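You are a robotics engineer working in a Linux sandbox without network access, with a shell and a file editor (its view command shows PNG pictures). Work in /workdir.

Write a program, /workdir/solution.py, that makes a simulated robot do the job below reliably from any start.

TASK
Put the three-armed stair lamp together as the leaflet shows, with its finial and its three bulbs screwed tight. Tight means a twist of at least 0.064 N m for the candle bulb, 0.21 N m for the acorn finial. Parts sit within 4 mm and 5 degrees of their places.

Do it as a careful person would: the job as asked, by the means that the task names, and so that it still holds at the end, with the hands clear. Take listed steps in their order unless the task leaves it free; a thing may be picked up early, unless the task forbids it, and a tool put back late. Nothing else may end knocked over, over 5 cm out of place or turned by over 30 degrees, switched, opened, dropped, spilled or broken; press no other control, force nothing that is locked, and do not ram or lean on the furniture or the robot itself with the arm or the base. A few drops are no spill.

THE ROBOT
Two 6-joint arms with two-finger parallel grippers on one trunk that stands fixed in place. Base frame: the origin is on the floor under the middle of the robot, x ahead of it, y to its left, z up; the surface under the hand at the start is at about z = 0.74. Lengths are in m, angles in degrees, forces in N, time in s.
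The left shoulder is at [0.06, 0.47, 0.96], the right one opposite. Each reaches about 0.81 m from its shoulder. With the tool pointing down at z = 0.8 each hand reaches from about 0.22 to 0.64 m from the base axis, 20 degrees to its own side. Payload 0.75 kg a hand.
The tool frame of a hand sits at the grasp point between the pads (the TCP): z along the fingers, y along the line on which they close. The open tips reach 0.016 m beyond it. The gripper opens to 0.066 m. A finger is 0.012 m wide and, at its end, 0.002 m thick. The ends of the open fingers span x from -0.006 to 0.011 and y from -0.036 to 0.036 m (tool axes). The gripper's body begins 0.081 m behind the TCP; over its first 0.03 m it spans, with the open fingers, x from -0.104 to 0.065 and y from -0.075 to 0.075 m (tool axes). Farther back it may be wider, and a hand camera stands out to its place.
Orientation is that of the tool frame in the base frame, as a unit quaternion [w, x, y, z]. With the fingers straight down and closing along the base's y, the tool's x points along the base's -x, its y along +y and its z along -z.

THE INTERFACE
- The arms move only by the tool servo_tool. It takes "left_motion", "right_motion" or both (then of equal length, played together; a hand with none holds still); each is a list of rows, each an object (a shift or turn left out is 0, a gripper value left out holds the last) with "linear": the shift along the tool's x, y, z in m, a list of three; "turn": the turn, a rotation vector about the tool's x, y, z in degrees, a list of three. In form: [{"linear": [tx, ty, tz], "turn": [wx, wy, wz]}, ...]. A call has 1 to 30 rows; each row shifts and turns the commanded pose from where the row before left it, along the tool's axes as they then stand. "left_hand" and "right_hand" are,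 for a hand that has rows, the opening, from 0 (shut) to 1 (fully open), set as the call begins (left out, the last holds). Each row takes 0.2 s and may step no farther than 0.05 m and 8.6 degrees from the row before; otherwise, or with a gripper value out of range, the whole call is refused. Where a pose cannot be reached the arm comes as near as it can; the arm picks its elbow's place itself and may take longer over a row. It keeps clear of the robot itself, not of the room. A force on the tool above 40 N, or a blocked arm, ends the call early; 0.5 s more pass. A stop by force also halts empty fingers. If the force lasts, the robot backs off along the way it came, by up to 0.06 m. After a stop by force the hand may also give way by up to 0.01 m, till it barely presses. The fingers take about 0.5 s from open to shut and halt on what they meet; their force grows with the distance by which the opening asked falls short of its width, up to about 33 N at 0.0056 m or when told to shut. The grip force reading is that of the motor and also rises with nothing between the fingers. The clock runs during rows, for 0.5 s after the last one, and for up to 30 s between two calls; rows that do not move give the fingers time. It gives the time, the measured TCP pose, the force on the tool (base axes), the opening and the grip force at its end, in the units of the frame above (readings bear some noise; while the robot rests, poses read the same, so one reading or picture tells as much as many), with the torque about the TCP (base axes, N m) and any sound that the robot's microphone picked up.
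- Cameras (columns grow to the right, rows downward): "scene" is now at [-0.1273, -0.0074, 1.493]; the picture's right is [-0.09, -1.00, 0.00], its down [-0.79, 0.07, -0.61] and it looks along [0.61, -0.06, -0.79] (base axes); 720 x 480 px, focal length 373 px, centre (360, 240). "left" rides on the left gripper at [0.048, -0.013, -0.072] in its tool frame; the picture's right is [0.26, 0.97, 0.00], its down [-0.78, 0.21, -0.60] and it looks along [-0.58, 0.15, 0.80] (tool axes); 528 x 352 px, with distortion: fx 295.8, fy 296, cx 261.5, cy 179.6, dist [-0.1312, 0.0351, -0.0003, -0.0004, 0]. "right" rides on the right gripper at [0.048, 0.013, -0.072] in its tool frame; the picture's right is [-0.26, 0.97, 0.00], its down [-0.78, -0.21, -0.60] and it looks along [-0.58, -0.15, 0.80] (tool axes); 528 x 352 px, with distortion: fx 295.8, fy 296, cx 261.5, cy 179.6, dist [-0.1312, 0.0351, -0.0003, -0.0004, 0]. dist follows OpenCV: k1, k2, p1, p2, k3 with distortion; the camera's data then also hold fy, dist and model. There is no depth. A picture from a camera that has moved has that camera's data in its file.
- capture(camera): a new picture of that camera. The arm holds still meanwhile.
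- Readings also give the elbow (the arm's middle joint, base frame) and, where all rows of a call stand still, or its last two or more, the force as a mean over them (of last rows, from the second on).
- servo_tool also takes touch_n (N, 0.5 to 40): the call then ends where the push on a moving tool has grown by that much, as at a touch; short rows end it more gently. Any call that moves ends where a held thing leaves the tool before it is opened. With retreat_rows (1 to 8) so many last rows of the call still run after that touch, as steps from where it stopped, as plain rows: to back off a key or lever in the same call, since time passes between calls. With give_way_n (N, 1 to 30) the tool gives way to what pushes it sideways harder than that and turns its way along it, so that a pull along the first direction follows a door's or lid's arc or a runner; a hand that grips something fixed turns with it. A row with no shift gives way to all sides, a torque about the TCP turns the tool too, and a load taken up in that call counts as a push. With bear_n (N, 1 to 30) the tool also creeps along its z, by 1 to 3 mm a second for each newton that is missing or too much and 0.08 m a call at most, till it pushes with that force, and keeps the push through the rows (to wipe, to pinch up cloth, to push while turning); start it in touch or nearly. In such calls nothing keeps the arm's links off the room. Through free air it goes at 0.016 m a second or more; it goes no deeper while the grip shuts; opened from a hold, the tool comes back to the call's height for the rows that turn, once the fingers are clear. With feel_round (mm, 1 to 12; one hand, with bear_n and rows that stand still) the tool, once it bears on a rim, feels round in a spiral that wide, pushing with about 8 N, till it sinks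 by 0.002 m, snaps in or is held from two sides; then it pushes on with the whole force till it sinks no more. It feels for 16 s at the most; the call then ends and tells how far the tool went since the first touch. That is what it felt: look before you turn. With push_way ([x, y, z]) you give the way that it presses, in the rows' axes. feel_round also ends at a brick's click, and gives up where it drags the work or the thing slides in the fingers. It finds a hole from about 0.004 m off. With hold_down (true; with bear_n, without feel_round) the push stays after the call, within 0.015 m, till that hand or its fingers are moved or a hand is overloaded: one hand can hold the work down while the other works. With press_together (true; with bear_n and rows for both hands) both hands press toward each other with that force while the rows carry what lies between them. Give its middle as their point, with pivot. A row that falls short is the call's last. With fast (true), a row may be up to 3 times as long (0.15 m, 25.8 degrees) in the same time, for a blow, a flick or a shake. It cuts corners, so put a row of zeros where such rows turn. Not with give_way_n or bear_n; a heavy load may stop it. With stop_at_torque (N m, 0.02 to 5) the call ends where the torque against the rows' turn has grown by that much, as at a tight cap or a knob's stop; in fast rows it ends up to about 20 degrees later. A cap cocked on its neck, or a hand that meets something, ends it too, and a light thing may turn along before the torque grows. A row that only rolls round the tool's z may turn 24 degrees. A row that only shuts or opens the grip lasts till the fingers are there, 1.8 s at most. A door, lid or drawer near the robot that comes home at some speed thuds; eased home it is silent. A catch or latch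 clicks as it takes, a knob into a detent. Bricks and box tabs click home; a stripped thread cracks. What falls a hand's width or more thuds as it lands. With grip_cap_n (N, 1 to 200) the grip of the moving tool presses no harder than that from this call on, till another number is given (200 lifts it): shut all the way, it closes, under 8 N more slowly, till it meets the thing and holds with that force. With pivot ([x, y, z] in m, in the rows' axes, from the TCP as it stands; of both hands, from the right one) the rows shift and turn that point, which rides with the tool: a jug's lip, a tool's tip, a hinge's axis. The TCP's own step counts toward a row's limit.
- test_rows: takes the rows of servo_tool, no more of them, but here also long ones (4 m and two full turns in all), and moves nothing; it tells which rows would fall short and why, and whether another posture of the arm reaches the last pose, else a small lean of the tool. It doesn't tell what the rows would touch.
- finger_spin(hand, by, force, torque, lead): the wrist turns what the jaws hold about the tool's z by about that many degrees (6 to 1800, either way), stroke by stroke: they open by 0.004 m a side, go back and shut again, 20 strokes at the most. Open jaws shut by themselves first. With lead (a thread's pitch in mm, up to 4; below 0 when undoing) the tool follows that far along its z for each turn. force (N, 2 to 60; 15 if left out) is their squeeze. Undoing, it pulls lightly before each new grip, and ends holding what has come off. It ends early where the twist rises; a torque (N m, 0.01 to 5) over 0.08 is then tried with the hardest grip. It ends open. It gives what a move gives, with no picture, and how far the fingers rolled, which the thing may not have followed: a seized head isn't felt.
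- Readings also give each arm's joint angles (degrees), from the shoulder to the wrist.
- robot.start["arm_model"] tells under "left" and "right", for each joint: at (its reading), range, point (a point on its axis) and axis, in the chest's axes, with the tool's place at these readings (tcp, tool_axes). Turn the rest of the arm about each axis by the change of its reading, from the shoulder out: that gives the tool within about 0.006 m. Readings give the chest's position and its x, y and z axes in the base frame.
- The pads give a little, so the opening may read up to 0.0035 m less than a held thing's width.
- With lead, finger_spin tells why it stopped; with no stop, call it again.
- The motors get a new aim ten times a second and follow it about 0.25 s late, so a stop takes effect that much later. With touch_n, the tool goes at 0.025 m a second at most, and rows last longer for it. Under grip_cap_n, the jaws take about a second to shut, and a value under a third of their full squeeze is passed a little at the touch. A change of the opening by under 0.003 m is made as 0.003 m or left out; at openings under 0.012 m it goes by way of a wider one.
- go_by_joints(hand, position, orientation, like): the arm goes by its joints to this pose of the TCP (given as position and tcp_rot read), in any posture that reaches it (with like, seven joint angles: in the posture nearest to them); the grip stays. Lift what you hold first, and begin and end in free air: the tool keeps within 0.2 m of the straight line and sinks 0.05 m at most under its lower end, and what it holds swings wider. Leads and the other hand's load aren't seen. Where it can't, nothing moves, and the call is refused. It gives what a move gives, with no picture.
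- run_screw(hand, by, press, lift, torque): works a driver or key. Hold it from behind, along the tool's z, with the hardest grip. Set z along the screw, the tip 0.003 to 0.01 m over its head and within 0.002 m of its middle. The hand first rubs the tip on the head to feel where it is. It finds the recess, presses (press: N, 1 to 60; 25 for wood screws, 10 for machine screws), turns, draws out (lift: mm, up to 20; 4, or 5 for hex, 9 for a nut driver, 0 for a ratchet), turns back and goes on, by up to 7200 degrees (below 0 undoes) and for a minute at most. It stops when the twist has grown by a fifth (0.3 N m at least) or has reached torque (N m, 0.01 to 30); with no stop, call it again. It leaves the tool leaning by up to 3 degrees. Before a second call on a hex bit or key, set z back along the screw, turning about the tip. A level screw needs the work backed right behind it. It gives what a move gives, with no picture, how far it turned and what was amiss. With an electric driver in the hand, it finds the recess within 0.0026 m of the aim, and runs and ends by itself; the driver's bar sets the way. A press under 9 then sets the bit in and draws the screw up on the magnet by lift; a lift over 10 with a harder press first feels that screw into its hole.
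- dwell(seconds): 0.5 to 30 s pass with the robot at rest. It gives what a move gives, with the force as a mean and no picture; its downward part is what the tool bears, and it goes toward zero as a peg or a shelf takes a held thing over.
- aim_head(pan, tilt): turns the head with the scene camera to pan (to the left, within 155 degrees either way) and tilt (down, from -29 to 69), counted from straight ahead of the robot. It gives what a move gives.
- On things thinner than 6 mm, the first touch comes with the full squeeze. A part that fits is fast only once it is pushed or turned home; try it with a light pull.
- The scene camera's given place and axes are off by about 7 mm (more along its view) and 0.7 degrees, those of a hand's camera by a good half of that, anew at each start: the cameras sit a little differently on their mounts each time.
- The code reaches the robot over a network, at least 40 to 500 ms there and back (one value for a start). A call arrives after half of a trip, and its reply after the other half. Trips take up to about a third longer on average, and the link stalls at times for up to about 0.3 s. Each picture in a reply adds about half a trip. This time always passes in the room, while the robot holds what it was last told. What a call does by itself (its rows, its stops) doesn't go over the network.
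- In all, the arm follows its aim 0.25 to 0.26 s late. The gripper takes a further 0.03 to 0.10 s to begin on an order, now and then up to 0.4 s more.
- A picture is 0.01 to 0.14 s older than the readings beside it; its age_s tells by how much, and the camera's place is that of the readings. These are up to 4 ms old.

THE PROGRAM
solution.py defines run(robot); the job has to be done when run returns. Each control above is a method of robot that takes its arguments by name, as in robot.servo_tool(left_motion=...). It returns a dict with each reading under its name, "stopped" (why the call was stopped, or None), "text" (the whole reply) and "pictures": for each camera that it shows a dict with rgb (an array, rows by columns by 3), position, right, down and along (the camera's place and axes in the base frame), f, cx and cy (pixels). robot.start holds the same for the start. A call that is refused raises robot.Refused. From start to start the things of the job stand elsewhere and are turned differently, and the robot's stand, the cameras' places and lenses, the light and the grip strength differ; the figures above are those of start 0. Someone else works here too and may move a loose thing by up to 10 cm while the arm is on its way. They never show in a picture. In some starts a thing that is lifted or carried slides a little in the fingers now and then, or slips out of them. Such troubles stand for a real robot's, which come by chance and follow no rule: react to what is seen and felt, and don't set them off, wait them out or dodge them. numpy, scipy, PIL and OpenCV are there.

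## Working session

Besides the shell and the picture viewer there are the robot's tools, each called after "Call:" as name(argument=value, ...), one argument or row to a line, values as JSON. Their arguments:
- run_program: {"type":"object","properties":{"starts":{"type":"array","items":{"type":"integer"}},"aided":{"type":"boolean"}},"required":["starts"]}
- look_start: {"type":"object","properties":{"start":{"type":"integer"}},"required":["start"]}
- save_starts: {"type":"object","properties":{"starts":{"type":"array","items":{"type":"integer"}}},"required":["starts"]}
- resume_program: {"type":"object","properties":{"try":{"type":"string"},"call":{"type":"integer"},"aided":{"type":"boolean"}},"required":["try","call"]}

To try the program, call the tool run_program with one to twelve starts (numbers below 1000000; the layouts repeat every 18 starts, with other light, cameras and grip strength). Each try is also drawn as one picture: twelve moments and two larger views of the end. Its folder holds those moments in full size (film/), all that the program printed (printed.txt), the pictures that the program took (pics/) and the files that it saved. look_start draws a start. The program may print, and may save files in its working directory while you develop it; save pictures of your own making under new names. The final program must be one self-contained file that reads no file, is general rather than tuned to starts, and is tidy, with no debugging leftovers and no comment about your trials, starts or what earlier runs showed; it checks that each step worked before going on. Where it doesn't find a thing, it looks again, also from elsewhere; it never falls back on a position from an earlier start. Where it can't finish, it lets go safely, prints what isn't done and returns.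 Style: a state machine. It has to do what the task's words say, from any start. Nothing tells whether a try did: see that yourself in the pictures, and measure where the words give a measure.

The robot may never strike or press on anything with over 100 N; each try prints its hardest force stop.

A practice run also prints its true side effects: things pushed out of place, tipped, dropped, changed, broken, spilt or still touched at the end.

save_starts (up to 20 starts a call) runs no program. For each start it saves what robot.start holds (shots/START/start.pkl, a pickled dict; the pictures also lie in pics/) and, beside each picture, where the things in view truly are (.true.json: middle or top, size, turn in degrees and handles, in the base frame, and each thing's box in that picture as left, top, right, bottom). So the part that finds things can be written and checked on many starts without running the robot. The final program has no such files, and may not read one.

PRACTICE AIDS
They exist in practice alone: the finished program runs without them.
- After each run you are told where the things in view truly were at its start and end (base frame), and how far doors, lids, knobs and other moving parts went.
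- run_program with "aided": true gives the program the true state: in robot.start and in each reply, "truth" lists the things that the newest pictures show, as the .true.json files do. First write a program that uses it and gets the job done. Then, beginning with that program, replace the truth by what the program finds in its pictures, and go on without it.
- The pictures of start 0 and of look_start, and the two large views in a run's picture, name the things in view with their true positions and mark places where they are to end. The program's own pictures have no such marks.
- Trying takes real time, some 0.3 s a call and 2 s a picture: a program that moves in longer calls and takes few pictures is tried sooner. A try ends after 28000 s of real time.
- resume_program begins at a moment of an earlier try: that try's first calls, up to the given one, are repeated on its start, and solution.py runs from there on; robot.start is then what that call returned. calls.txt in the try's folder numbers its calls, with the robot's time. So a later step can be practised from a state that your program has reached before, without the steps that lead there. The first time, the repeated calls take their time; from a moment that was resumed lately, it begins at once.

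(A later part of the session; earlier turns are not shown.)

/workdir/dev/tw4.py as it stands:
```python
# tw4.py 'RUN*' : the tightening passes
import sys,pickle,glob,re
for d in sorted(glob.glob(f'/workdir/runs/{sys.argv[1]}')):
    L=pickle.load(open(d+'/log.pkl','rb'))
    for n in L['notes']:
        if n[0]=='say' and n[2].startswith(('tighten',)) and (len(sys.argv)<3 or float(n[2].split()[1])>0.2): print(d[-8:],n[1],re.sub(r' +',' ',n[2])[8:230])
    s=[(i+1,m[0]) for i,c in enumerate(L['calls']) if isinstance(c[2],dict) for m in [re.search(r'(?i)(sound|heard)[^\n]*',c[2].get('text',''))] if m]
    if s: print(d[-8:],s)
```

Call:
run_program(
  starts=[144,145,146,147,148,149,150,151,152,153,154,155],
  aided=true,
)

```text
start 144: the program ran to its end; ended at 1945 s after 1075 calls; force stops 0; side effects: none; picture: runs/038_start144/film.png
truly, at the start (base frame, m): lamp foot middle [0.487, 0.046, 0.834], turned 165.0 degrees; lamp arm middle [0.449, 0.46, 0.771], turned -177.0 degrees; fluted shade middle [0.613, -0.27, 0.78], turned 29.0 degrees; lamp arm middle [0.494, 0.286, 0.785], turned 1.0 degrees; fluted shade middle [0.708, -0.379, 0.78], turned -138.0 degrees; lamp arm middle [0.606, 0.316, 0.771], turned 85.0 degrees; fluted shade middle [0.451, -0.441, 0.78], turned 42.0 degrees; hub cover middle [0.334, 0.236, 0.754], turned -26.0 degrees; turned column middle [0.288, 0.383, 0.77], turned -8.0 degrees; candle bulb middle [0.349, 0.032, 0.753], turned -142.0 degrees; candle bulb middle [0.326, -0.117, 0.753], turned -102.0 degrees; candle bulb middle [0.331, -0.273, 0.753], turned -106.0 degrees; acorn finial middle [0.316, -0.209, 0.754], turned -31.0 degrees; bulb holder middle [0.44, -0.25, 0.75], turned -90.0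 degrees; arm holder middle [0.489, 0.286, 0.757], turned -89.0 degrees
truly, at the end (base frame, m): lamp foot middle [0.362, 0.084, 0.834], turned 173.0 degrees; lamp arm middle [0.43, 0.113, 0.824], turned 23.0 degrees; fluted shade middle [0.348, -0.024, 0.865], turned 76.0 degrees; lamp arm middle [0.353, 0.011, 0.824], turned -97.0 degrees; fluted shade middle [0.462, 0.126, 0.865], turned -148.0 degrees; lamp arm middle [0.304, 0.129, 0.824], turned 142.0 degrees; fluted shade middle [0.276, 0.151, 0.865], turned -88.0 degrees; hub cover middle [0.362, 0.084, 0.842], turned -104.0 degrees; turned column middle [0.362, 0.084, 0.886], turned -28.0 degrees; candle bulb middle [0.348, -0.024, 0.879], turned -24.0 degrees; candle bulb middle [0.462, 0.127, 0.879], turned -122.0 degrees; candle bulb middle [0.276, 0.151, 0.879], turned -179.0 degrees; acorn finial middle [0.362, 0.084, 0.935], turned -133.0 degrees; arm holder middle [0.489, 0.286, 0.757], turned -89.0 degrees; bulb holder middle [0.44, -0.25, 0.75], turned -90.0 degrees
Setback: the left arm did not get where it was sent: stopped (left hand): the held thing left the tool; the commanded pose is now the measured one.
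The lamp is together.

start 145: the program ran to its end; ended at 2105 s after 1053 calls; force stops 0; side effects: none; picture: runs/038_start145/film.png
truly, at the start (base frame, m): lamp foot middle [0.422, 0.01, 0.834], turned -83.0 degrees; lamp arm middle [0.49, 0.486, 0.771], turned -86.0 degrees; fluted shade middle [0.323, -0.254, 0.78], turned 109.0 degrees; lamp arm middle [0.608, 0.325, 0.771], turned -104.0 degrees; fluted shade middle [0.424, -0.478, 0.78], turned -167.0 degrees; lamp arm middle [0.342, 0.342, 0.771], turned -9.0 degrees; fluted shade middle [0.646, -0.287, 0.78], turned 163.0 degrees; hub cover middle [0.331, 0.211, 0.754], turned 173.0 degrees; turned column middle [0.385, 0.465, 0.77], turned 95.0 degrees; candle bulb middle [0.341, -0.346, 0.753], turned -113.0 degrees; candle bulb middle [0.506, -0.178, 0.753], turned -121.0 degrees; candle bulb middle [0.324, -0.134, 0.753], turned -10.0 degrees; acorn finial middle [0.544, 0.053, 0.754], turned 158.0 degrees; bulb holder middle [0.44, -0.25, 0.75], turned -90.0 degrees; arm holder middle [0.462, 0.297, 0.757], turned -89.0 degrees; leaflet middle [0.704, 0.03, 0.873], turned -90.0 degrees
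truly, at the end (base frame, m): lamp foot middle [0.333, 0.041, 0.834], turned -89.0 degrees; lamp arm middle [0.298, -0.024, 0.824], turned -119.0 degrees; fluted shade middle [0.442, 0.04, 0.865], turned -35.0 degrees; lamp arm middle [0.296, 0.105, 0.824], turned 120.0 degrees; fluted shade middle [0.278, 0.135, 0.865], turned 83.0 degrees; lamp arm middle [0.407, 0.041, 0.824], turned -1.0 degrees; fluted shade middle [0.281, -0.055, 0.865], turned 37.0 degrees; hub cover middle [0.334, 0.04, 0.842], turned 157.0 degrees; turned column middle [0.334, 0.04, 0.886], turned 52.0 degrees; candle bulb middle [0.278, 0.135, 0.879], turned -138.0 degrees; candle bulb middle [0.281, -0.055, 0.879], turned -39.0 degrees; candle bulb middle [0.442, 0.04, 0.879], turned -85.0 degrees; acorn finial middle [0.333, 0.041, 0.935], turned 163.0 degrees; arm holder middle [0.462, 0.297, 0.757], turned -89.0 degrees; bulb holder middle [0.44, -0.25, 0.75], turned -90.0 degrees
The lamp is together.

start 146: the program ran to its end; ended at 1685 s after 1070 calls; force stops 0; side effects: none; picture: runs/038_start146/film.png
truly, at the start (base frame, m): lamp foot middle [0.5, 0.068, 0.834], turned -180.0 degrees; lamp arm middle [0.497, 0.438, 0.771], turned -147.0 degrees; fluted shade middle [0.324, -0.114, 0.78], turned -110.0 degrees; lamp arm middle [0.506, 0.298, 0.779], turned -13.0 degrees; fluted shade middle [0.515, -0.206, 0.78], turned -102.0 degrees; lamp arm middle [0.321, 0.212, 0.771], turned -109.0 degrees; fluted shade middle [0.582, -0.114, 0.78], turned 35.0 degrees; hub cover middle [0.335, 0.408, 0.754], turned -26.0 degrees; turned column middle [0.356, 0.512, 0.77], turned 24.0 degrees; candle bulb middle [0.365, -0.026, 0.753], turned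 -73.0 degrees; candle bulb middle [0.303, -0.237, 0.753], turned -59.0 degrees; candle bulb middle [0.305, 0.078, 0.753], turned 163.0 degrees; acorn finial middle [0.577, -0.307, 0.754], turned 26.0 degrees; bulb holder middle [0.44, -0.15, 0.75], turned -90.0 degrees; arm holder middle [0.486, 0.285, 0.757], turned -84.0 degrees
truly, at the end (base frame, m): lamp foot middle [0.34, 0.092, 0.834], turned -174.0 degrees; lamp arm middle [0.272, 0.121, 0.824], turned 157.0 degrees; fluted shade middle [0.429, 0.156, 0.865], turned 135.0 degrees; lamp arm middle [0.4, 0.135, 0.824], turned 36.0 degrees; fluted shade middle [0.239, 0.135, 0.865], turned 9.0 degrees; lamp arm middle [0.346, 0.018, 0.824], turned -86.0 degrees; fluted shade middle [0.347, -0.016, 0.865], turned 9.0 degrees; hub cover middle [0.34, 0.092, 0.842], turned -48.0 degrees; turned column middle [0.34, 0.091, 0.886], turned -45.0 degrees; candle bulb middle [0.348, -0.017, 0.879], turned -152.0 degrees; candle bulb middle [0.429, 0.155, 0.879], turned -62.0 degrees; candle bulb middle [0.24, 0.135, 0.879], turned -152.0 degrees; acorn finial middle [0.34, 0.092, 0.935], turned 94.0 degrees; arm holder middle [0.486, 0.286, 0.757], turned -84.0 degrees; bulb holder middle [0.44, -0.15, 0.75], turned -90.0 degrees
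Setback: the right hand has run into something.
Setback: the right hand has run into something.
The lamp is together.

start 147: the program ran to its end; ended at 1557 s after 987 calls; force stops 0; side effects: none; picture: runs/038_start147/film.png
truly, at the start (base frame, m): lamp foot middle [0.478, -0.056, 0.834], turned -175.0 degrees; lamp arm middle [0.534, 0.471, 0.771], turned 132.0 degrees; fluted shade middle [0.587, -0.435, 0.78], turned -66.0 degrees; lamp arm middle [0.5, 0.308, 0.785], turned -3.0 degrees; fluted shade middle [0.323, -0.21, 0.78], turned -28.0 degrees; lamp arm middle [0.495, 0.228, 0.785], turned -3.0 degrees; fluted shade middle [0.474, -0.44, 0.78], turned -93.0 degrees; hub cover middle [0.388, 0.108, 0.754], turned 29.0 degrees; turned column middle [0.355, 0.347, 0.77], turned -175.0 degrees; candle bulb middle [0.33, -0.085, 0.753], turned 153.0 degrees; candle bulb middle [0.61, -0.324, 0.753], turned -8.0 degrees; candle bulb middle [0.327, -0.362, 0.753], turned 149.0 degrees; acorn finial middle [0.618, -0.235, 0.754], turned -15.0 degrees; bulb holder middle [0.44, -0.25, 0.75], turned -90.0 degrees; leaflet middle [0.686, 0.054, 0.873], turned -91.0 degrees
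truly, at the end (base frame, m): lamp foot middle [0.353, 0.091, 0.834], turned -179.0 degrees; lamp arm middle [0.289, 0.128, 0.824], turned 150.0 degrees; fluted shade middle [0.354, -0.017, 0.865], turned 145.0 degrees; lamp arm middle [0.354, 0.017, 0.824], turned -90.0 degrees; fluted shade middle [0.447, 0.145, 0.865], turned -89.0 degrees; lamp arm middle [0.417, 0.128, 0.824], turned 30.0 degrees; fluted shade middle [0.26, 0.145, 0.865], turned 120.0 degrees; hub cover middle [0.354, 0.091, 0.842], turned 129.0 degrees; turned column middle [0.354, 0.091, 0.886], turned 142.0 degrees; candle bulb middle [0.448, 0.145, 0.879], turned 17.0 degrees; candle bulb middle [0.259, 0.145, 0.879], turned -166.0 degrees; candle bulb middle [0.354, -0.018, 0.879], turned -55.0 degrees; acorn finial middle [0.353, 0.091, 0.935], turned 168.0 degrees; arm holder middle [0.493, 0.308, 0.757], turned -93.0 degrees; bulb holder middle [0.44, -0.25, 0.75], turned -90.0 degrees
The lamp is together.

start 148: the program ran to its end; ended at 2119 s after 1099 calls; force stops 0; side effects: none; picture: runs/038_start148/film.png
truly, at the start (base frame, m): lamp foot middle [0.502, 0.116, 0.834], turned -96.0 degrees; lamp arm middle [0.532, 0.587, 0.771], turned -83.0 degrees; fluted shade middle [0.532, -0.027, 0.78], turned 49.0 degrees; lamp arm middle [0.523, 0.428, 0.779], turned -98.0 degrees; fluted shade middle [0.329, -0.226, 0.78], turned -43.0 degrees; lamp arm middle [0.39, 0.543, 0.771], turned 48.0 degrees; fluted shade middle [0.604, -0.134, 0.78], turned 178.0 degrees; hub cover middle [0.327, 0.306, 0.754], turned -3.0 degrees; turned column middle [0.43, 0.259, 0.77], turned -61.0 degrees; candle bulb middle [0.369, -0.011, 0.753], turned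 -69.0 degrees; candle bulb middle [0.361, -0.097, 0.753], turned -87.0 degrees; candle bulb middle [0.456, -0.317, 0.753], turned 140.0 degrees; acorn finial middle [0.531, -0.173, 0.754], turned 4.0 degrees; bulb holder middle [0.44, -0.15, 0.75], turned -90.0 degrees; arm holder middle [0.47, 0.416, 0.757], turned -94.0 degrees; leaflet middle [0.704, 0.13, 0.873], turned -90.0 degrees
truly, at the end (base frame, m): lamp foot middle [0.375, 0.121, 0.834], turned -96.0 degrees; lamp arm middle [0.346, 0.189, 0.824], turned 114.0 degrees; fluted shade middle [0.31, 0.035, 0.865], turned 100.0 degrees; lamp arm middle [0.331, 0.062, 0.824], turned -128.0 degrees; fluted shade middle [0.333, 0.222, 0.865], turned 132.0 degrees; lamp arm middle [0.449, 0.113, 0.824], turned -7.0 degrees; fluted shade middle [0.484, 0.109, 0.865], turned 172.0 degrees; hub cover middle [0.375, 0.121, 0.842], turned -10.0 degrees; turned column middle [0.375, 0.121, 0.886], turned -59.0 degrees; candle bulb middle [0.31, 0.034, 0.879], turned -60.0 degrees; candle bulb middle [0.484, 0.108, 0.879], turned -89.0 degrees; candle bulb middle [0.331, 0.221, 0.879], turned -118.0 degrees; acorn finial middle [0.375, 0.121, 0.935], turned -27.0 degrees; arm holder middle [0.47, 0.416, 0.757], turned -94.0 degrees; bulb holder middle [0.44, -0.149, 0.75], turned -90.0 degrees
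Setback: the right arm did not get where it was sent: stopped (right hand): the held thing left the tool; the commanded pose is now the measured one.
Setback: the right hand was stopped: stopped in row 7 (right hand): the held thing left the tool; the commanded pose is now the measured one.
Setback: the shade does not find its way in.
The lamp is together.

start 149: the program ran to its end; ended at 1736 s after 990 calls; force stops 0; side effects: none; picture: runs/038_start149/film.png
truly, at the start (base frame, m): lamp foot middle [0.506, 0.113, 0.834], turned 178.0 degrees; lamp arm middle [0.343, 0.5, 0.771], turned -71.0 degrees; fluted shade middle [0.553, -0.227, 0.78], turned 77.0 degrees; lamp arm middle [0.493, 0.5, 0.771], turned 180.0 degrees; fluted shade middle [0.335, -0.338, 0.78], turned -90.0 degrees; lamp arm middle [0.359, 0.277, 0.771], turned 90.0 degrees; fluted shade middle [0.665, -0.246, 0.78], turned -138.0 degrees; hub cover middle [0.321, 0.147, 0.754], turned 170.0 degrees; turned column middle [0.389, 0.369, 0.77], turned 85.0 degrees; candle bulb middle [0.348, -0.245, 0.753], turned 157.0 degrees; candle bulb middle [0.409, -0.022, 0.753], turned 159.0 degrees; candle bulb middle [0.554, -0.358, 0.753], turned 33.0 degrees; acorn finial middle [0.318, -0.099, 0.754], turned 56.0 degrees; bulb holder middle [0.44, -0.2, 0.75], turned -90.0 degrees; arm holder middle [0.489, 0.35, 0.757], turned -90.0 degrees
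truly, at the end (base frame, m): lamp foot middle [0.381, 0.151, 0.834], turned -170.0 degrees; lamp arm middle [0.311, 0.177, 0.824], turned 160.0 degrees; fluted shade middle [0.279, 0.189, 0.865], turned -137.0 degrees; lamp arm middle [0.438, 0.198, 0.824], turned 39.0 degrees; fluted shade middle [0.465, 0.22, 0.865], turned 52.0 degrees; lamp arm middle [0.394, 0.079, 0.824], turned -80.0 degrees; fluted shade middle [0.401, 0.045, 0.865], turned -104.0 degrees; hub cover middle [0.381, 0.151, 0.842], turned -179.0 degrees; turned column middle [0.381, 0.151, 0.886], turned 79.0 degrees; candle bulb middle [0.465, 0.221, 0.879], turned 96.0 degrees; candle bulb middle [0.4, 0.044, 0.879], turned -77.0 degrees; candle bulb middle [0.278, 0.189, 0.879], turned -78.0 degrees; acorn finial middle [0.381, 0.151, 0.935], turned -25.0 degrees; arm holder middle [0.489, 0.35, 0.757], turned -90.0 degrees; bulb holder middle [0.44, -0.2, 0.75], turned -90.0 degrees
Setback: the left hand was stopped: stopped in row 6 (left hand): the held thing left the tool; the commanded pose is now the measured one.
The lamp is together.

start 150: the program ran to its end; ended at 1952 s after 1081 calls; force stops 0; side effects: none; picture: runs/038_start150/film.png
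truly, at the start (base frame, m): lamp foot middle [0.492, -0.005, 0.834], turned -99.0 degrees; lamp arm middle [0.416, 0.457, 0.759], turned -101.0 degrees; fluted shade middle [0.58, -0.196, 0.78], turned 145.0 degrees; lamp arm middle [0.585, 0.418, 0.771], turned 168.0 degrees; fluted shade middle [0.339, -0.21, 0.78], turned -61.0 degrees; lamp arm middle [0.514, 0.215, 0.785], turned 2.0 degrees; fluted shade middle [0.478, -0.452, 0.78], turned -169.0 degrees; hub cover middle [0.365, 0.249, 0.754], turned -149.0 degrees; turned column middle [0.307, 0.388, 0.77], turned 160.0 degrees; candle bulb middle [0.323, -0.365, 0.753], turned 103.0 degrees; candle bulb middle [0.534, -0.321, 0.753], turned -10.0 degrees; candle bulb middle [0.334, -0.037, 0.753], turned -89.0 degrees; acorn finial middle [0.331, 0.1, 0.754], turned 144.0 degrees; arm holder middle [0.506, 0.295, 0.757], turned -88.0 degrees; bulb holder middle [0.44, -0.25, 0.75], turned -90.0 degrees; leaflet middle [0.693, 0.131, 0.873], turned -89.0 degrees
truly, at the end (base frame, m): lamp foot middle [0.345, 0.101, 0.834], turned -104.0 degrees; lamp arm middle [0.417, 0.083, 0.824], turned -15.0 degrees; fluted shade middle [0.271, 0.022, 0.865], turned 174.0 degrees; lamp arm middle [0.326, 0.173, 0.824], turned 105.0 degrees; fluted shade middle [0.45, 0.074, 0.865], turned 150.0 degrees; lamp arm middle [0.295, 0.047, 0.824], turned -133.0 degrees; fluted shade middle [0.316, 0.206, 0.865], turned 85.0 degrees; hub cover middle [0.346, 0.101, 0.842], turned -131.0 degrees; turned column middle [0.345, 0.101, 0.886], turned 109.0 degrees; candle bulb middle [0.451, 0.074, 0.879], turned -129.0 degrees; candle bulb middle [0.271, 0.022, 0.879], turned -22.0 degrees; candle bulb middle [0.317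, 0.207, 0.879], turned -144.0 degrees; acorn finial middle [0.345, 0.101, 0.935], turned 130.0 degrees; bulb holder middle [0.44, -0.25, 0.75], turned -90.0 degrees; arm holder middle [0.506, 0.294, 0.757], turned -88.0 degrees
Setback: the cover does not seem to sit in its place.
Setback: the right arm did not get where it was sent: None.
The lamp is together.

start 151: the program ran to its end; ended at 1800 s after 1074 calls; force stops 0; side effects: none; picture: runs/038_start151/film.png
truly, at the start (base frame, m): lamp foot middle [0.515, 0.154, 0.834], turned -9.0 degrees; lamp arm middle [0.63, 0.538, 0.771], turned -162.0 degrees; fluted shade middle [0.572, -0.051, 0.78], turned -132.0 degrees; lamp arm middle [0.412, 0.298, 0.771], turned 23.0 degrees; fluted shade middle [0.556, -0.307, 0.78], turned -179.0 degrees; lamp arm middle [0.473, 0.57, 0.771], turned -31.0 degrees; fluted shade middle [0.404, -0.154, 0.78], turned 168.0 degrees; hub cover middle [0.377, 0.146, 0.754], turned 89.0 degrees; turned column middle [0.401, 0.421, 0.77], turned -34.0 degrees; candle bulb middle [0.412, -0.071, 0.753], turned -103.0 degrees; candle bulb middle [0.433, 0.015, 0.753], turned -66.0 degrees; candle bulb middle [0.356, 0.025, 0.753], turned 70.0 degrees; acorn finial middle [0.494, 0.02, 0.754], turned -180.0 degrees; bulb holder middle [0.49, -0.15, 0.75], turned -90.0 degrees; arm holder middle [0.538, 0.396, 0.757], turned -91.0 degrees; leaflet middle [0.737, 0.207, 0.873], turned -87.0 degrees
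truly, at the end (base frame, m): lamp foot middle [0.418, 0.209, 0.834], turned -10.0 degrees; lamp arm middle [0.429, 0.282, 0.824], turned 81.0 degrees; fluted shade middle [0.317, 0.17, 0.865], turned -52.0 degrees; lamp arm middle [0.474, 0.16, 0.824], turned -41.0 degrees; fluted shade middle [0.434, 0.316, 0.865], turned -9.0 degrees; lamp arm middle [0.349, 0.182, 0.824], turned -159.0 degrees; fluted shade middle [0.5, 0.136, 0.865], turned -97.0 degrees; hub cover middle [0.418, 0.209, 0.842], turned 118.0 degrees; turned column middle [0.417, 0.209, 0.886], turned -59.0 degrees; candle bulb middle [0.435, 0.316, 0.879], turned 28.0 degrees; candle bulb middle [0.316, 0.17, 0.879], turned -90.0 degrees; candle bulb middle [0.5, 0.137, 0.879], turned 65.0 degrees; acorn finial middle [0.418, 0.209, 0.935], turned -27.0 degrees; arm holder middle [0.539, 0.396, 0.757], turned -91.0 degrees
The lamp is together.

start 152: the program ran to its end; ended at 1847 s after 1027 calls; force stops 0; side effects: none; picture: runs/038_start152/film.png
truly, at the start (base frame, m): lamp foot middle [0.435, 0.135, 0.834], turned 19.0 degrees; lamp arm middle [0.537, 0.522, 0.763], turned -33.0 degrees; fluted shade middle [0.301, -0.3, 0.78], turned 53.0 degrees; lamp arm middle [0.457, 0.431, 0.785], turned -6.0 degrees; fluted shade middle [0.43, -0.363, 0.78], turned -46.0 degrees; lamp arm middle [0.449, 0.352, 0.785], turned -6.0 degrees; fluted shade middle [0.585, -0.209, 0.78], turned -167.0 degrees; hub cover middle [0.286, 0.31, 0.754], turned -52.0 degrees; turned column middle [0.306, 0.501, 0.77], turned 174.0 degrees; candle bulb middle [0.478, -0.206, 0.753], turned 137.0 degrees; candle bulb middle [0.411, -0.28, 0.753], turned -77.0 degrees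; candle bulb middle [0.27, 0.052, 0.753], turned 135.0 degrees; acorn finial middle [0.308, -0.166, 0.754], turned 39.0 degrees; bulb holder middle [0.39, -0.15, 0.75], turned -90.0 degrees; leaflet middle [0.654, 0.13, 0.873], turned -90.0 degrees; arm holder middle [0.451, 0.432, 0.757], turned -96.0 degrees
truly, at the end (base frame, m): lamp foot middle [0.321, 0.112, 0.834], turned 17.0 degrees; lamp arm middle [0.3, 0.182, 0.824], turned 106.0 degrees; fluted shade middle [0.427, 0.088, 0.865], turned -104.0 degrees; lamp arm middle [0.27, 0.058, 0.824], turned -134.0 degrees; fluted shade middle [0.289, 0.216, 0.865], turned -163.0 degrees; lamp arm middle [0.393, 0.096, 0.824], turned -12.0 degrees; fluted shade middle [0.245, 0.033, 0.865], turned -121.0 degrees; hub cover middle [0.321, 0.111, 0.842], turned -65.0 degrees; turned column middle [0.321, 0.111, 0.886], turned 114.0 degrees; candle bulb middle [0.29, 0.216, 0.879], turned -178.0 degrees; candle bulb middle [0.427, 0.089, 0.879], turned -143.0 degrees; candle bulb middle [0.245, 0.033, 0.879], turned -169.0 degrees; acorn finial middle [0.321, 0.112, 0.935], turned 145.0 degrees; arm holder middle [0.451, 0.432, 0.757], turned -96.0 degrees; bulb holder middle [0.39, -0.15, 0.75], turned -90.0 degrees
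The lamp is together.

start 153: the program ran to its end; ended at 1892 s after 979 calls; force stops 0; side effects: none; picture: runs/038_start153/film.png
truly, at the start (base frame, m): lamp foot middle [0.498, 0.066, 0.834], turned -100.0 degrees; lamp arm middle [0.444, 0.505, 0.771], turned 42.0 degrees; fluted shade middle [0.526, -0.126, 0.78], turned 11.0 degrees; lamp arm middle [0.47, 0.339, 0.785], turned -16.0 degrees; fluted shade middle [0.422, -0.416, 0.78], turned -81.0 degrees; lamp arm middle [0.448, 0.262, 0.785], turned -16.0 degrees; fluted shade middle [0.691, -0.336, 0.78], turned -44.0 degrees; hub cover middle [0.33, 0.017, 0.754], turned -82.0 degrees; turned column middle [0.608, 0.377, 0.77], turned -19.0 degrees; candle bulb middle [0.631, -0.231, 0.753], turned -69.0 degrees; candle bulb middle [0.376, -0.093, 0.753], turned 72.0 degrees; candle bulb middle [0.522, -0.332, 0.753], turned 49.0 degrees; acorn finial middle [0.314, -0.211, 0.754], turned 9.0 degrees; bulb holder middle [0.44, -0.25, 0.75], turned -90.0 degrees; arm holder middle [0.465, 0.34, 0.757], turned -106.0 degrees; leaflet middle [0.704, 0.03, 0.873], turned -90.0 degrees
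truly, at the end (base frame, m): lamp foot middle [0.339, 0.094, 0.834], turned -99.0 degrees; lamp arm middle [0.314, 0.163, 0.824], turned 110.0 degrees; fluted shade middle [0.269, 0.01, 0.865], turned 45.0 degrees; lamp arm middle [0.412, 0.082, 0.824], turned -10.0 degrees; fluted shade middle [0.447, 0.077, 0.865], turned 148.0 degrees; lamp arm middle [0.292, 0.037, 0.824], turned -130.0 degrees; fluted shade middle [0.302, 0.197, 0.865], turned -39.0 degrees; hub cover middle [0.339, 0.094, 0.842], turned -33.0 degrees; turned column middle [0.339, 0.094, 0.886], turned -61.0 degrees; candle bulb middle [0.269, 0.01, 0.879], turned -53.0 degrees; candle bulb middle [0.447, 0.076, 0.879], turned -84.0 degrees; candle bulb middle [0.302, 0.197, 0.879], turned -156.0 degrees; acorn finial middle [0.339, 0.094, 0.935], turned 141.0 degrees; arm holder middle [0.465, 0.341, 0.757], turned -106.0 degrees; bulb holder middle [0.44, -0.25, 0.75], turned -90.0 degrees
Setback: the left hand was stopped: stopped in row 6 (left hand): the held thing left the tool; the commanded pose is now the measured one.
Setback: the shade does not seem to sit in its place.
The lamp is together.

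start 154: the program ran to its end; ended at 1944 s after 1007 calls; force stops 0; side effects: none; picture: runs/038_start154/film.png
truly, at the start (base frame, m): lamp foot middle [0.51, 0.002, 0.834], turned 15.0 degrees; lamp arm middle [0.613, 0.447, 0.771], turned 81.0 degrees; fluted shade middle [0.64, -0.414, 0.78], turned 10.0 degrees; lamp arm middle [0.548, 0.281, 0.779], turned -3.0 degrees; fluted shade middle [0.598, -0.155, 0.78], turned 125.0 degrees; lamp arm middle [0.379, 0.46, 0.771], turned -2.0 degrees; fluted shade middle [0.715, -0.272, 0.78], turned -140.0 degrees; hub cover middle [0.397, 0.161, 0.754], turned 4.0 degrees; turned column middle [0.594, 0.137, 0.77], turned 32.0 degrees; candle bulb middle [0.481, -0.384, 0.753], turned -81.0 degrees; candle bulb middle [0.599, -0.316, 0.753], turned 67.0 degrees; candle bulb middle [0.412, -0.248, 0.753], turned -130.0 degrees; acorn finial middle [0.386, 0.032, 0.754], turned -123.0 degrees; bulb holder middle [0.49, -0.25, 0.75], turned -90.0 degrees
truly, at the end (base frame, m): lamp foot middle [0.388, 0.151, 0.834], turned 24.0 degrees; lamp arm middle [0.359, 0.219, 0.824], turned 113.0 degrees; fluted shade middle [0.344, 0.252, 0.865], turned -72.0 degrees; lamp arm middle [0.344, 0.092, 0.824], turned -127.0 degrees; fluted shade middle [0.324, 0.064, 0.865], turned 180.0 degrees; lamp arm middle [0.461, 0.143, 0.824], turned -7.0 degrees; fluted shade middle [0.497, 0.138, 0.865], turned -37.0 degrees; hub cover middle [0.388, 0.151, 0.842], turned -149.0 degrees; turned column middle [0.388, 0.151, 0.886], turned 47.0 degrees; candle bulb middle [0.345, 0.251, 0.879], turned -155.0 degrees; candle bulb middle [0.323, 0.063, 0.879], turned -66.0 degrees; candle bulb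 middle [0.496, 0.138, 0.879], turned -109.0 degrees; acorn finial middle [0.388, 0.151, 0.935], turned 127.0 degrees; arm holder middle [0.511, 0.338, 0.757], turned -90.0 degrees; bulb holder middle [0.49, -0.25, 0.75], turned -90.0 degrees
Setback: the left hand was stopped: stopped in row 6 (left hand): the held thing left the tool; the commanded pose is now the measured one.
The lamp is together.

start 155: the program ran to its end; ended at 1931 s after 1068 calls; force stops 0; side effects: none; picture: runs/038_start155/film.png
truly, at the start (base frame, m): lamp foot middle [0.413, 0.089, 0.834], turned 88.0 degrees; lamp arm middle [0.495, 0.467, 0.763], turned -72.0 degrees; fluted shade middle [0.358, -0.08, 0.78], turned 3.0 degrees; lamp arm middle [0.507, 0.318, 0.785], turned -1.0 degrees; fluted shade middle [0.554, -0.215, 0.78], turned 153.0 degrees; lamp arm middle [0.505, 0.238, 0.785], turned -1.0 degrees; fluted shade middle [0.348, -0.42, 0.78], turned 53.0 degrees; hub cover middle [0.353, 0.274, 0.754], turned -93.0 degrees; turned column middle [0.294, 0.093, 0.77], turned -70.0 degrees; candle bulb middle [0.484, -0.02, 0.753], turned -102.0 degrees; candle bulb middle [0.457, -0.069, 0.753], turned 138.0 degrees; candle bulb middle [0.735, -0.26, 0.753], turned 132.0 degrees; acorn finial middle [0.355, -0.202, 0.754], turned 28.0 degrees; arm holder middle [0.501, 0.318, 0.757], turned -91.0 degrees; bulb holder middle [0.44, -0.25, 0.75], turned -90.0 degrees; leaflet middle [0.688, 0.058, 0.873], turned -90.0 degrees
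truly, at the end (base frame, m): lamp foot middle [0.374, 0.141, 0.834], turned 82.0 degrees; lamp arm middle [0.42, 0.199, 0.824], turned 51.0 degrees; fluted shade middle [0.441, 0.227, 0.865], turned 128.0 degrees; lamp arm middle [0.301, 0.151, 0.824], turned 173.0 degrees; fluted shade middle [0.414, 0.039, 0.865], turned -110.0 degrees; lamp arm middle [0.401, 0.072, 0.824], turned -69.0 degrees; fluted shade middle [0.267, 0.155, 0.865], turned -59.0 degrees; hub cover middle [0.374, 0.141, 0.842], turned -91.0 degrees; turned column middle [0.375, 0.142, 0.886], turned 0.0 degrees; candle bulb middle [0.442, 0.226, 0.879], turned 57.0 degrees; candle bulb middle [0.266, 0.155, 0.879], turned -1.0 degrees; candle bulb middle [0.414, 0.039, 0.879], turned -148.0 degrees; acorn finial middle [0.374, 0.141, 0.935], turned -165.0 degrees; arm holder middle [0.501, 0.318, 0.757], turned -91.0 degrees; bulb holder middle [0.442, -0.253, 0.75], turned -91.0 degrees
Setback: the right arm did not get where it was sent: stopped (right hand): the held thing left the tool; the commanded pose is now the measured one.
The lamp is together.
```

```bash
cd /workdir; python3 dev/tw4.py '038*' | cut -c1-200 | head -60; python3 dev/brief.py 038_start146 038_start148 038_start150 038_start153 | grep '!!' | cut -c1-220
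```

```text
start144 614 0.31 [0. 0.31 0.21 0.3 0.25 0.25 0.25 0.24 0.26 0.15 0.22 0.28 0.26 0.35 0.25 0.22 0.29] 28.4 27.8 [([0.363, 0.082, 0.935], -130.0, 0, [0.916, 0.954])]
start144 635 0.31 [0. 0.2 0.18 0.22 0.22 0.26 0.29 0.3 0.27 0.28 0.27 0.27 0.3 0.31 0.34] 28.1 28.1 [([0.363, 0.082, 0.935], -131.0, 0, [0.916, 0.954])]
start144 720 0.16 [0. 0.17 0.26] 24.8 24.8 [([0.277, 0.151, 0.879], -179.0, 0, [0.842, 0.916])]
start144 803 0.16 [0. 0.15 0.15 0.11 0.22] 25.1 25.1 [([0.347, -0.024, 0.879], -20.0, 0, [0.842, 0.916])]
start144 923 0.16 [0. 0.13 0.15 0.2 ] 24.8 24.8 [([0.462, 0.126, 0.879], -118.0, 0, [0.842, 0.916])]
start145 525 0.31 [0. 0.13 0.18 0.23 0.25 0.29 0.29 0.37] 27.6 27.6 [([0.335, 0.038, 0.935], 172.0, 0, [0.916, 0.954])]
start145 617 0.16 [0. 0.12 0.19 0.23] 24.8 24.8 [([0.28, 0.136, 0.879], -135.0, 0, [0.842, 0.916])]
start145 708 0.16 [0. 0.2 0.14] 24.8 24.8 [([0.279, -0.054, 0.879], -40.0, 0, [0.842, 0.916])]
start145 826 0.16 [0. 0.15 0.24] 24.8 24.8 [([0.442, 0.042, 0.879], -82.0, 0, [0.842, 0.916])]
start146 608 0.31 [0. 0.25 0.28 0.21 0.24 0.32 0.23 0.3 0.3 0.33] 27.9 27.7 [([0.34, 0.093, 0.935], 100.0, 0, [0.916, 0.954])]
start146 696 0.16 [0. 0.2 0.29] 24.8 24.8 [([0.425, 0.162, 0.879], -57.0, 0, [0.842, 0.916])]
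start146 786 0.16 [0. 0.08 0.34] 25.0 25.0 [([0.239, 0.134, 0.879], -150.0, 0, [0.842, 0.916])]
start146 906 0.16 [0. 0.14 0.2 ] 25.4 25.4 [([0.348, -0.017, 0.879], -148.0, 0, [0.842, 0.916])]
start147 532 0.31 [0. 0.06 0.19 0.27 0.27 0.32 0.34] 27.8 27.5 [([0.355, 0.091, 0.935], 176.0, 0, [0.916, 0.954])]
start147 624 0.16 [0. 0.19 0.28] 24.8 24.8 [([0.257, 0.142, 0.879], -161.0, 0, [0.842, 0.916])]
start147 715 0.16 [0. 0.17 0.14 0.16 0.19] 24.6 24.6 [([0.355, -0.018, 0.879], -49.0, 0, [0.842, 0.916])]
start147 830 0.16 [0. 0.2 0.18] 24.8 24.8 [([0.447, 0.146, 0.879], 18.0, 0, [0.842, 0.916])]
start148 596 0.31 [0. 0.25 0.25 0.22 0.2 0.16 0.15 0.1 0.11 0.15 0.22 0.24 0.45] 28.4 27.5 [([0.376, 0.12, 0.935], -26.0, 0, [0.916, 0.954])]
start148 683 0.16 [0. 0.23 0.24] 24.8 24.8 [([0.309, 0.034, 0.879], -59.0, 0, [0.842, 0.916])]
start148 768 0.16 [0. 0.13 0.18 0.21] 24.9 24.9 [([0.333, 0.221, 0.879], -114.0, 0, [0.842, 0.916])]
start148 883 0.16 [0. 0.21 0.2 ] 24.7 24.7 [([0.484, 0.108, 0.879], -87.0, 0, [0.842, 0.916])]
start149 534 0.31 [0. 0.23 0.32 0.43] 27.5 27.5 [([0.381, 0.151, 0.935], -25.0, 0, [0.916, 0.954])]
start149 618 0.16 [0. 0.21 0.21] 25.0 25.0 [([0.278, 0.188, 0.879], -74.0, 0, [0.842, 0.916])]
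start149 708 0.16 [0. 0.25 0.3 ] 25.2 25.2 [([0.4, 0.044, 0.879], -76.0, 0, [0.842, 0.916])]
start149 828 0.16 [0. 0.11 0.2 0.22] 24.8 24.8 [([0.464, 0.221, 0.879], 99.0, 0, [0.842, 0.916])]
start150 654 0.31 [0. 0.19 0.23 0.11 0.15 0.14 0.22 0.25 0.27 0.3 0.36] 28.6 27.5 [([0.346, 0.098, 0.935], 129.0, 0, [0.916, 0.954])]
start150 739 0.16 [0. 0.24 0.31] 24.6 24.6 [([0.27, 0.021, 0.879], -24.0, 0, [0.842, 0.916])]
start150 822 0.16 [0. 0.22 0.3 ] 24.6 24.6 [([0.452, 0.07, 0.879], -129.0, 0, [0.842, 0.916])]
start150 917 0.16 [0. 0.17 0.26] 24.6 24.6 [([0.317, 0.206, 0.879], -143.0, 0, [0.842, 0.916])]
start151 627 0.31 [ 0. 0.22 0.22 0.15 0.22 0.13 0.11 0.02 -0.02 0.23 0.28 0.29 0.32 0.42] 28.5 27.5 [([0.418, 0.208, 0.935], -21.0, 0, [0.916, 0.954])]
start151 706 0.16 [0. 0.19 0.19] 25.0 25.0 [([0.436, 0.316, 0.879], 28.0, 0, [0.842, 0.916])]
start151 795 0.16 [0. 0.16 0.12 0.18 0.21] 25.0 25.0 [([0.316, 0.17, 0.879], -89.0, 0, [0.842, 0.916])]
start151 881 0.16 [0. 0.14 0.16 0.14 0.2 ] 24.5 24.5 [([0.501, 0.139, 0.879], 68.0, 0, [0.842, 0.916])]
start152 501 0.31 [0. 0.45 0.5 ] 28.0 28.0 [([0.322, 0.11, 0.935], 148.0, 0, [0.916, 0.954])]
start152 590 0.16 [0. 0.18 0.3 ] 24.6 24.6 [([0.245, 0.033, 0.879], -167.0, 0, [0.842, 0.916])]
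start152 675 0.16 [0. 0.18 0.16] 24.9 24.9 [([0.291, 0.216, 0.879], -175.0, 0, [0.842, 0.916])]
start152 823 0.16 [0. 0.21 0.26] 24.6 24.6 [([0.427, 0.089, 0.879], -143.0, 0, [0.842, 0.916])]
start153 487 0.31 [0. 0.25 0.25 0.3 0.25 0.23 0.18 0.16 0.17 0.05 0.18 0.22 0.26 0.33 0.36] 28.5 27.7 [([0.342, 0.088, 0.935], 144.0, 0, [0.916, 0.954])]
start153 577 0.16 [0. 0.16 0.16 0.33] 24.8 24.8 [([0.303, 0.196, 0.879], -152.0, 0, [0.842, 0.916])]
start153 660 0.16 [0. 0.15 0.13 0.27] 24.4 24.4 [([0.269, 0.009, 0.879], -49.0, 0, [0.842, 0.916])]
start153 746 0.16 [0. 0.17 0.22] 24.7 24.7 [([0.447, 0.078, 0.879], -82.0, 0, [0.842, 0.916])]
start154 527 0.31 [0. 0.2 0.2 0.3 0.36] 28.1 27.7 [([0.389, 0.15, 0.935], 129.0, 0, [0.916, 0.954])]
start154 616 0.16 [0. 0.16 0.23] 24.7 24.7 [([0.323, 0.064, 0.879], -66.0, 0, [0.842, 0.916])]
start154 724 0.16 [0. 0.16 0.14 0.14 0.2 ] 24.7 24.7 [([0.497, 0.135, 0.879], -105.0, 0, [0.842, 0.916])]
start154 815 0.16 [0. 0.14 0.14 0.25] 24.7 24.7 [([0.345, 0.251, 0.879], -154.0, 0, [0.842, 0.916])]
start155 656 0.31 [0. 0.4 0.39] 27.8 27.8 [([0.378, 0.141, 0.935], -159.0, 0, [0.916, 0.954])]
start155 743 0.16 [0. 0.18 0.21] 25.2 25.2 [([0.27, 0.151, 0.879], 2.0, 0, [0.842, 0.916])]
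start155 831 0.16 [0. 0.11 0.16 0.22] 25.2 25.2 [([0.417, 0.041, 0.879], -142.0, 0, [0.842, 0.916])]
start155 943 0.16 [0. 0.11 0.23] 24.6 24.6 [([0.443, 0.226, 0.879], 58.0, 0, [0.842, 0.916])]
789 bulb 13 r p60 y0 c1.98 !!798 the right hand has run into something [survey 801]
805 bulb 13 r p60 y0 c2.85 !!812 the right hand has run into something [survey 815]
428 finial 15 r p52 y0 c1.0 ->foot(371,130) c1.39 !!440 the right arm did not get where it was sent: stopped (right ha
448 finial 15 r p105 y0 c0.77 !!457 the right hand was stopped: stopped in row 7 (right hand): the
987 shade 5 l p-22 y210 c0.81 ->arm(328,230) c0.34 !!1064 the shade does not find its way in ->arm(323,229) c0.21 relT [-1.21 2.96 -1.53] lean 1/0
445 cover 10 l p-15 y255 c0.14 ->foot(340,97) c0.51 relT [-0.45 -0.06 3.57] lean 2/0 !!485 the cover does not seem to sit in its place
825 bulb 11 r p-52 y180 c9.0 ->arm(312,203) c2.93 !!843 the right arm did not get where it was sent: None ->arm(312,203) c4.18 relT [-0.82 1.19 8.03] lean 1/0
879 shade 4 l p-30 y75 c1.94 !!891 the left hand was stopped: stopped in row 6 (left hand): the h
902 shade 4 r p60 y345 c1.69 ->arm(296,198) c11.46 relT [1.22 1.87 -0.23] lean 6/0 !!960 the shade does not seem to sit in its place
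```

View /workdir/runs/038_start146/film.png

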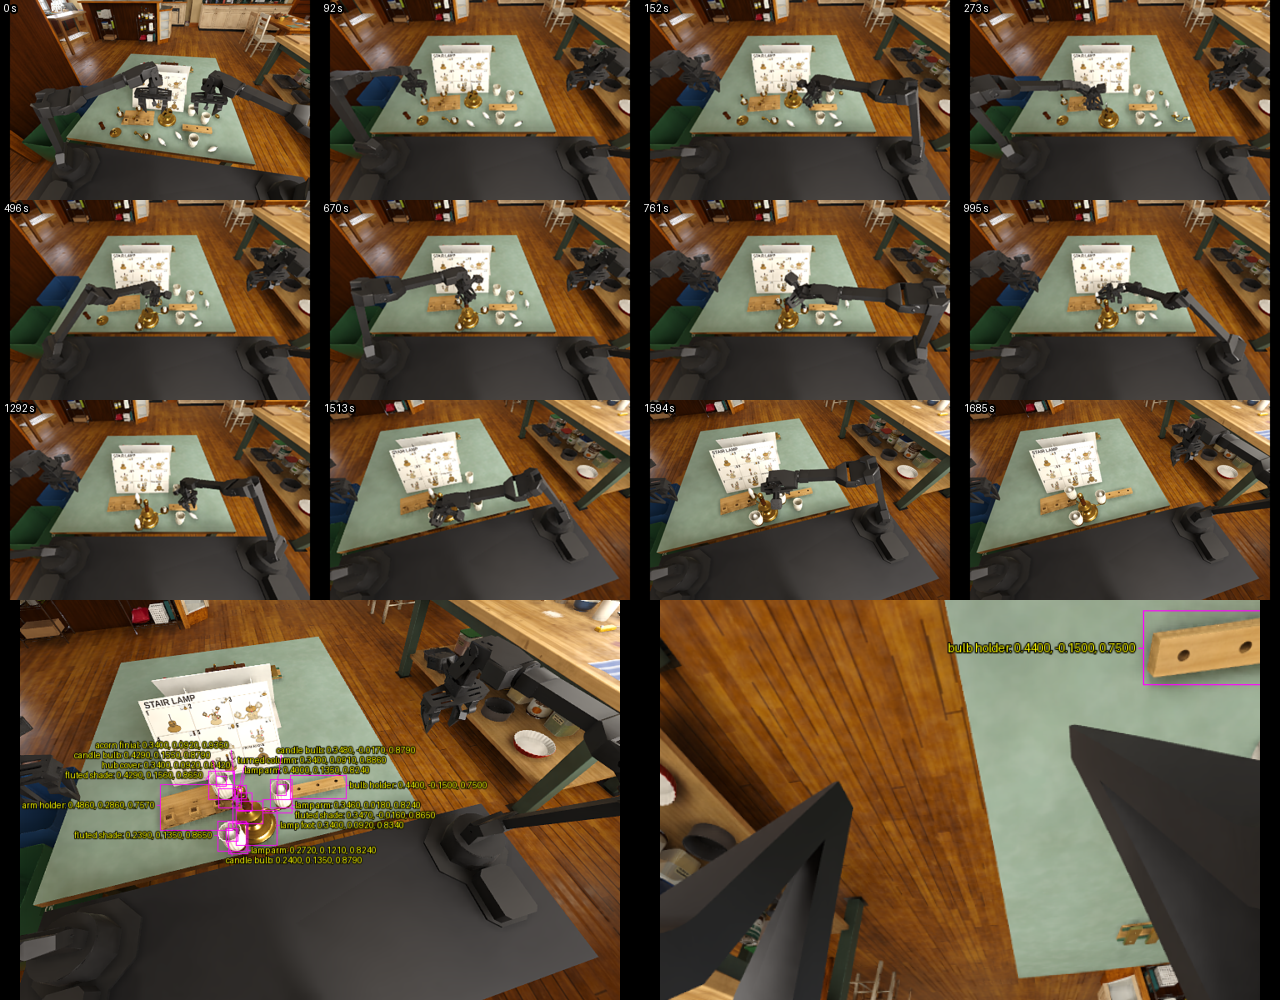

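```bash
cd /workdir; python3 dev/lg.py 038_start146 788 832 -c | cut -c1-200; rm -f tmp/a.png; python3 dev/ov.py 038_start146 "range(789,830)" 4 0.75 | tail -1
```

```text
788 > servo_tool left rows3 {'left_hand': 0.7424242424242424, 'grip_cap_n': 200} t1274 p[238.2 129.3 885.7] F[ 0.4 -0.9 -0.7] M[-0.03 -0.07  0.02] w48.9 g0 
789 > servo_tool left rows6 {} t1276 p[238.2 130.8 934.7] F[ 0.4 -0.2 -1.9] M[-0.01 -0.01  0.  ] w48.9 g0 
789 STATE choose_job
789 STATE take
789 take bulb 13 right pitch 60.0 yaw 0.0 cost 1.98 [40.51 44.86 84.29  1.31 76.12 -5.52]
790 > go_by_joints left rows0 {} t1278 p[ 334.   288.1 1008. ] F[ 1.9 -1.9  1. ] M[ 0.04  0.02 -0.02] w48.9 g0 
791 > go_by_joints left rows0 {} t1279 p[ 322.3  447.2 1059.7] F[ 2.7 -0.5  1.3] M[ 0.03 -0.02  0.06] w48.9 g0 
792 > servo_tool right rows3 {'right_hand': 0.7424242424242424, 'grip_cap_n': 200} t1280 p[ 319.4 -448.1 1059.5] F[-0.9 -0.7  0.5] M[-0.02 -0.01 -0.01] w48.5 g0 
793 > go_by_joints right rows0 {} t1282 p[ 399.5 -325.4  969.6] F[-2.7 -1.1 -0.7] M[-0.03 -0.01 -0.03] w48.5 g0 
794 > go_by_joints right rows0 {} t1283 p[ 377.1 -189.3  805.7] F[-3.3 -3.5  0.9] M[ 0.03 -0.02 -0.01] w48.5 g0 
795 > capture right
795 revise bulb 1.01 1.01 1.0
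796 > servo_tool right rows3 {} t1285 p[ 369.  -197.5  784.7] F[-0.4  0.6  1.2] M[0.   0.02 0.01] w48.5 g0 
797 > capture right
798 > servo_tool right rows6 {} t1287 p[ 365.5 -205.9  761.7] F[2.9 1.1 7.5] M[0.68 0.14 0.01] w48.5 g0 
798 TROUBLE the right hand has run into something
798 STATE recover
799 > dwell right rows0 {'seconds': 0.5} t1288 p[ 365.5 -205.9  761.6] F[1.9 0.9 7.5] M[0.68 0.21 0.04] w48.5 g0 
800 > servo_tool right rows3 {'right_hand': 0.7424242424242424, 'grip_cap_n': 200} t1290 p[ 365.5 -205.9  761.6] F[3.1 1.4 7.9] M[ 0.67  0.15 -0.01] w48.5 g0 
801 > servo_tool right rows7 {} t1292 p[ 383.3 -191.   806.4] F[ 0.4 -0.1 -1.4] M[ 0.03 -0.06  0.  ] w48.5 g0 
801 STATE choose_job
801 STATE survey
802 > go_by_joints right rows0 {} t1293 p[ 403.  -324.9  971.2] F[3.2 0.9 0.8] M[0.   0.05 0.03] w48.5 g0 
803 > go_by_joints right rows0 {} t1294 p[ 322.2 -447.6 1059.8] F[2.  0.2 1.1] M[-0.01  0.    0.02] w48.5 g0 
804 > aim_head right rows0 {'pan': 15, 'tilt': 55} t1296 p[ 321.9 -447.6 1059.6] F[ 1.7 -0.1  0.8] M[-0.02  0.01 -0.01] w48.5 g0 
805 > capture scene
805 STATE choose_job
805 STATE take
805 take bulb 13 right pitch 60.0 yaw 0.0 cost 2.85 [40.5  44.92 84.2   1.34 76.23 -5.43]
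806 > servo_tool right rows3 {'right_hand': 0.7424242424242424, 'grip_cap_n': 200} t1299 p[ 321.6 -447.7 1059. ] F[1.8 0.1 0.7] M[-0.04  0.02  0.01] w48.5 g0 
807 > go_by_joints right rows0 {} t1300 p[ 399.8 -324.2  968.9] F[-2.4 -1.4 -0.5] M[ 0.02 -0.04 -0.02] w48.5 g0 
808 > go_by_joints right rows0 {} t1302 p[ 376.8 -189.7  806.3] F[-3.4 -2.4  0.1] M[-0.03 -0.04 -0.01] w48.5 g0 
809 > capture right
809 revise bulb 1.01 1.01 1.0
810 > servo_tool right rows3 {} t1304 p[ 369.4 -197.7  784.8] F[0.4 1.1 1.1] M[ 0.    0.02 -0.07] w48.5 g0 
811 > capture right
812 > servo_tool right rows6 {} t1306 p[ 364.7 -205.4  761.6] F[1.  1.5 8.2] M[ 0.63  0.18 -0.04] w48.5 g0 
812 TROUBLE the right hand has run into something
812 STATE recover
813 > dwell right rows0 {'seconds': 0.5} t1307 p[ 364.6 -205.3  761.5] F[0.9 1.8 7.8] M[ 0.63  0.13 -0.03] w48.5 g0 
814 > servo_tool right rows3 {'right_hand': 0.7424242424242424, 'grip_cap_n': 200} t1308 p[ 364.6 -205.3  761.5] F[2.4 1.5 7. ] M[ 0.61  0.2  -0.05] w48.5 g0 
815 > servo_tool right rows7 {} t1310 p[ 382.3 -190.4  806.5] F[-0.2  0.  -1.3] M[ 0.03 -0.09  0.01] w48.5 g0 
815 STATE choose_job
815 STATE survey
816 > go_by_joints right rows0 {} t1312 p[ 403.3 -324.9  971. ] F[ 3.9  1.2 -0.1] M[-0.01 -0.02  0.03] w48.5 g0 
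817 > go_by_joints right rows0 {} t1313 p[ 321.8 -446.1 1059.4] F[2.5 0.4 0.6] M[0.   0.04 0.02] w48.5 g0 
818 > aim_head right rows0 {'pan': -15, 'tilt': 55} t1315 p[ 321.9 -446.6 1059.4] F[1.9 0.7 0.7] M[0.02 0.01 0.02] w48.5 g0 
819 > capture scene
819 STATE choose_job
819 STATE take
819 take bulb 13 right pitch 67.5 yaw 0.0 cost 1.75 [40.28 39.97 91.89  1.71 66.03 -5.66]
820 > servo_tool right rows3 {'right_hand': 0.7424242424242424, 'grip_cap_n': 200} t1318 p[ 321.6 -446.8 1059.1] F[2.  0.5 1.9] M[0.02 0.04 0.01] w48.5 g0 
821 > go_by_joints right rows0 {} t1319 p[ 394.  -326.8  964.7] F[-2.6 -0.8 -0.8] M[-0.03  0.03 -0.02] w48.5 g0 
822 > go_by_joints right rows0 {} t1320 p[ 372.1 -194.6  809.9] F[-2.5 -2.5  1.4] M[-0.06  0.02 -0.05] w48.5 g0 
823 > capture right
823 revise bulb 1.0 1.0 1.0
824 > servo_tool right rows3 {} t1323 p[ 367.6 -199.4  786.8] F[0.3 0.3 1.6] M[-0.06  0.04 -0.05] w48.5 g0 
825 > capture right
826 > servo_tool right rows6 {} t1325 p[ 362.4 -208.4  760.9] F[0.1 0.8 1.1] M[0.   0.07 0.01] w48.5 g0 
827 > servo_tool right rows3 {} t1326 p[ 363.1 -207.8  761.5] F[-2.1 -2.5  0.3] M[ 0.01 -0.01  0.05] w48.5 g0 
828 > servo_tool right rows3 {} t1327 p[ 362.  -206.5  761.1] F[ 1.8  0.3 -0.5] M[0.01 0.02 0.09] w48.5 g0 
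828 settled [ 0.04  0.65  0.34 -0.25  0.33 -0.05]
829 > servo_tool right rows7 {'right_hand': 0.0, 'grip_cap_n': 16} t1330 p[ 361.  -205.8  760.6] F[2.3 1.2 1.4] M[-0.06  0.06  0.07] w25.2 g15 
829 grip 25.2 27.0
830 > servo_tool right rows6 {} t1332 p[ 360.4 -205.5  800.1] F[ 0.4 -0.7 -1.9] M[ 0.08 -0.03  0.01] w25.2 g15 
831 > capture right
831 in hand [-1.67 -0.13  0.18 -0.61 -1.1  -0.2 ] sag [-0.08  1.18  0.4   0.04 -0.04 -0.05]
831 STATE set_down
831 put bulb on arm [354.14 -17.29 843.2 ] cost 7.64 [  71.67   29.69  109.97 -104.74   45.71  138.3 ]
832 > go_by_joints right rows0 {} t1334 p[ 407.9 -177.   848.3] F[-1.9 -3.1  0.8] M[0.02 0.02 0.04] w25.2 g15 
['795 right', '797 right', '805 scene', '809 right', '811 right', '819 scene', '823 right', '825 right']
```

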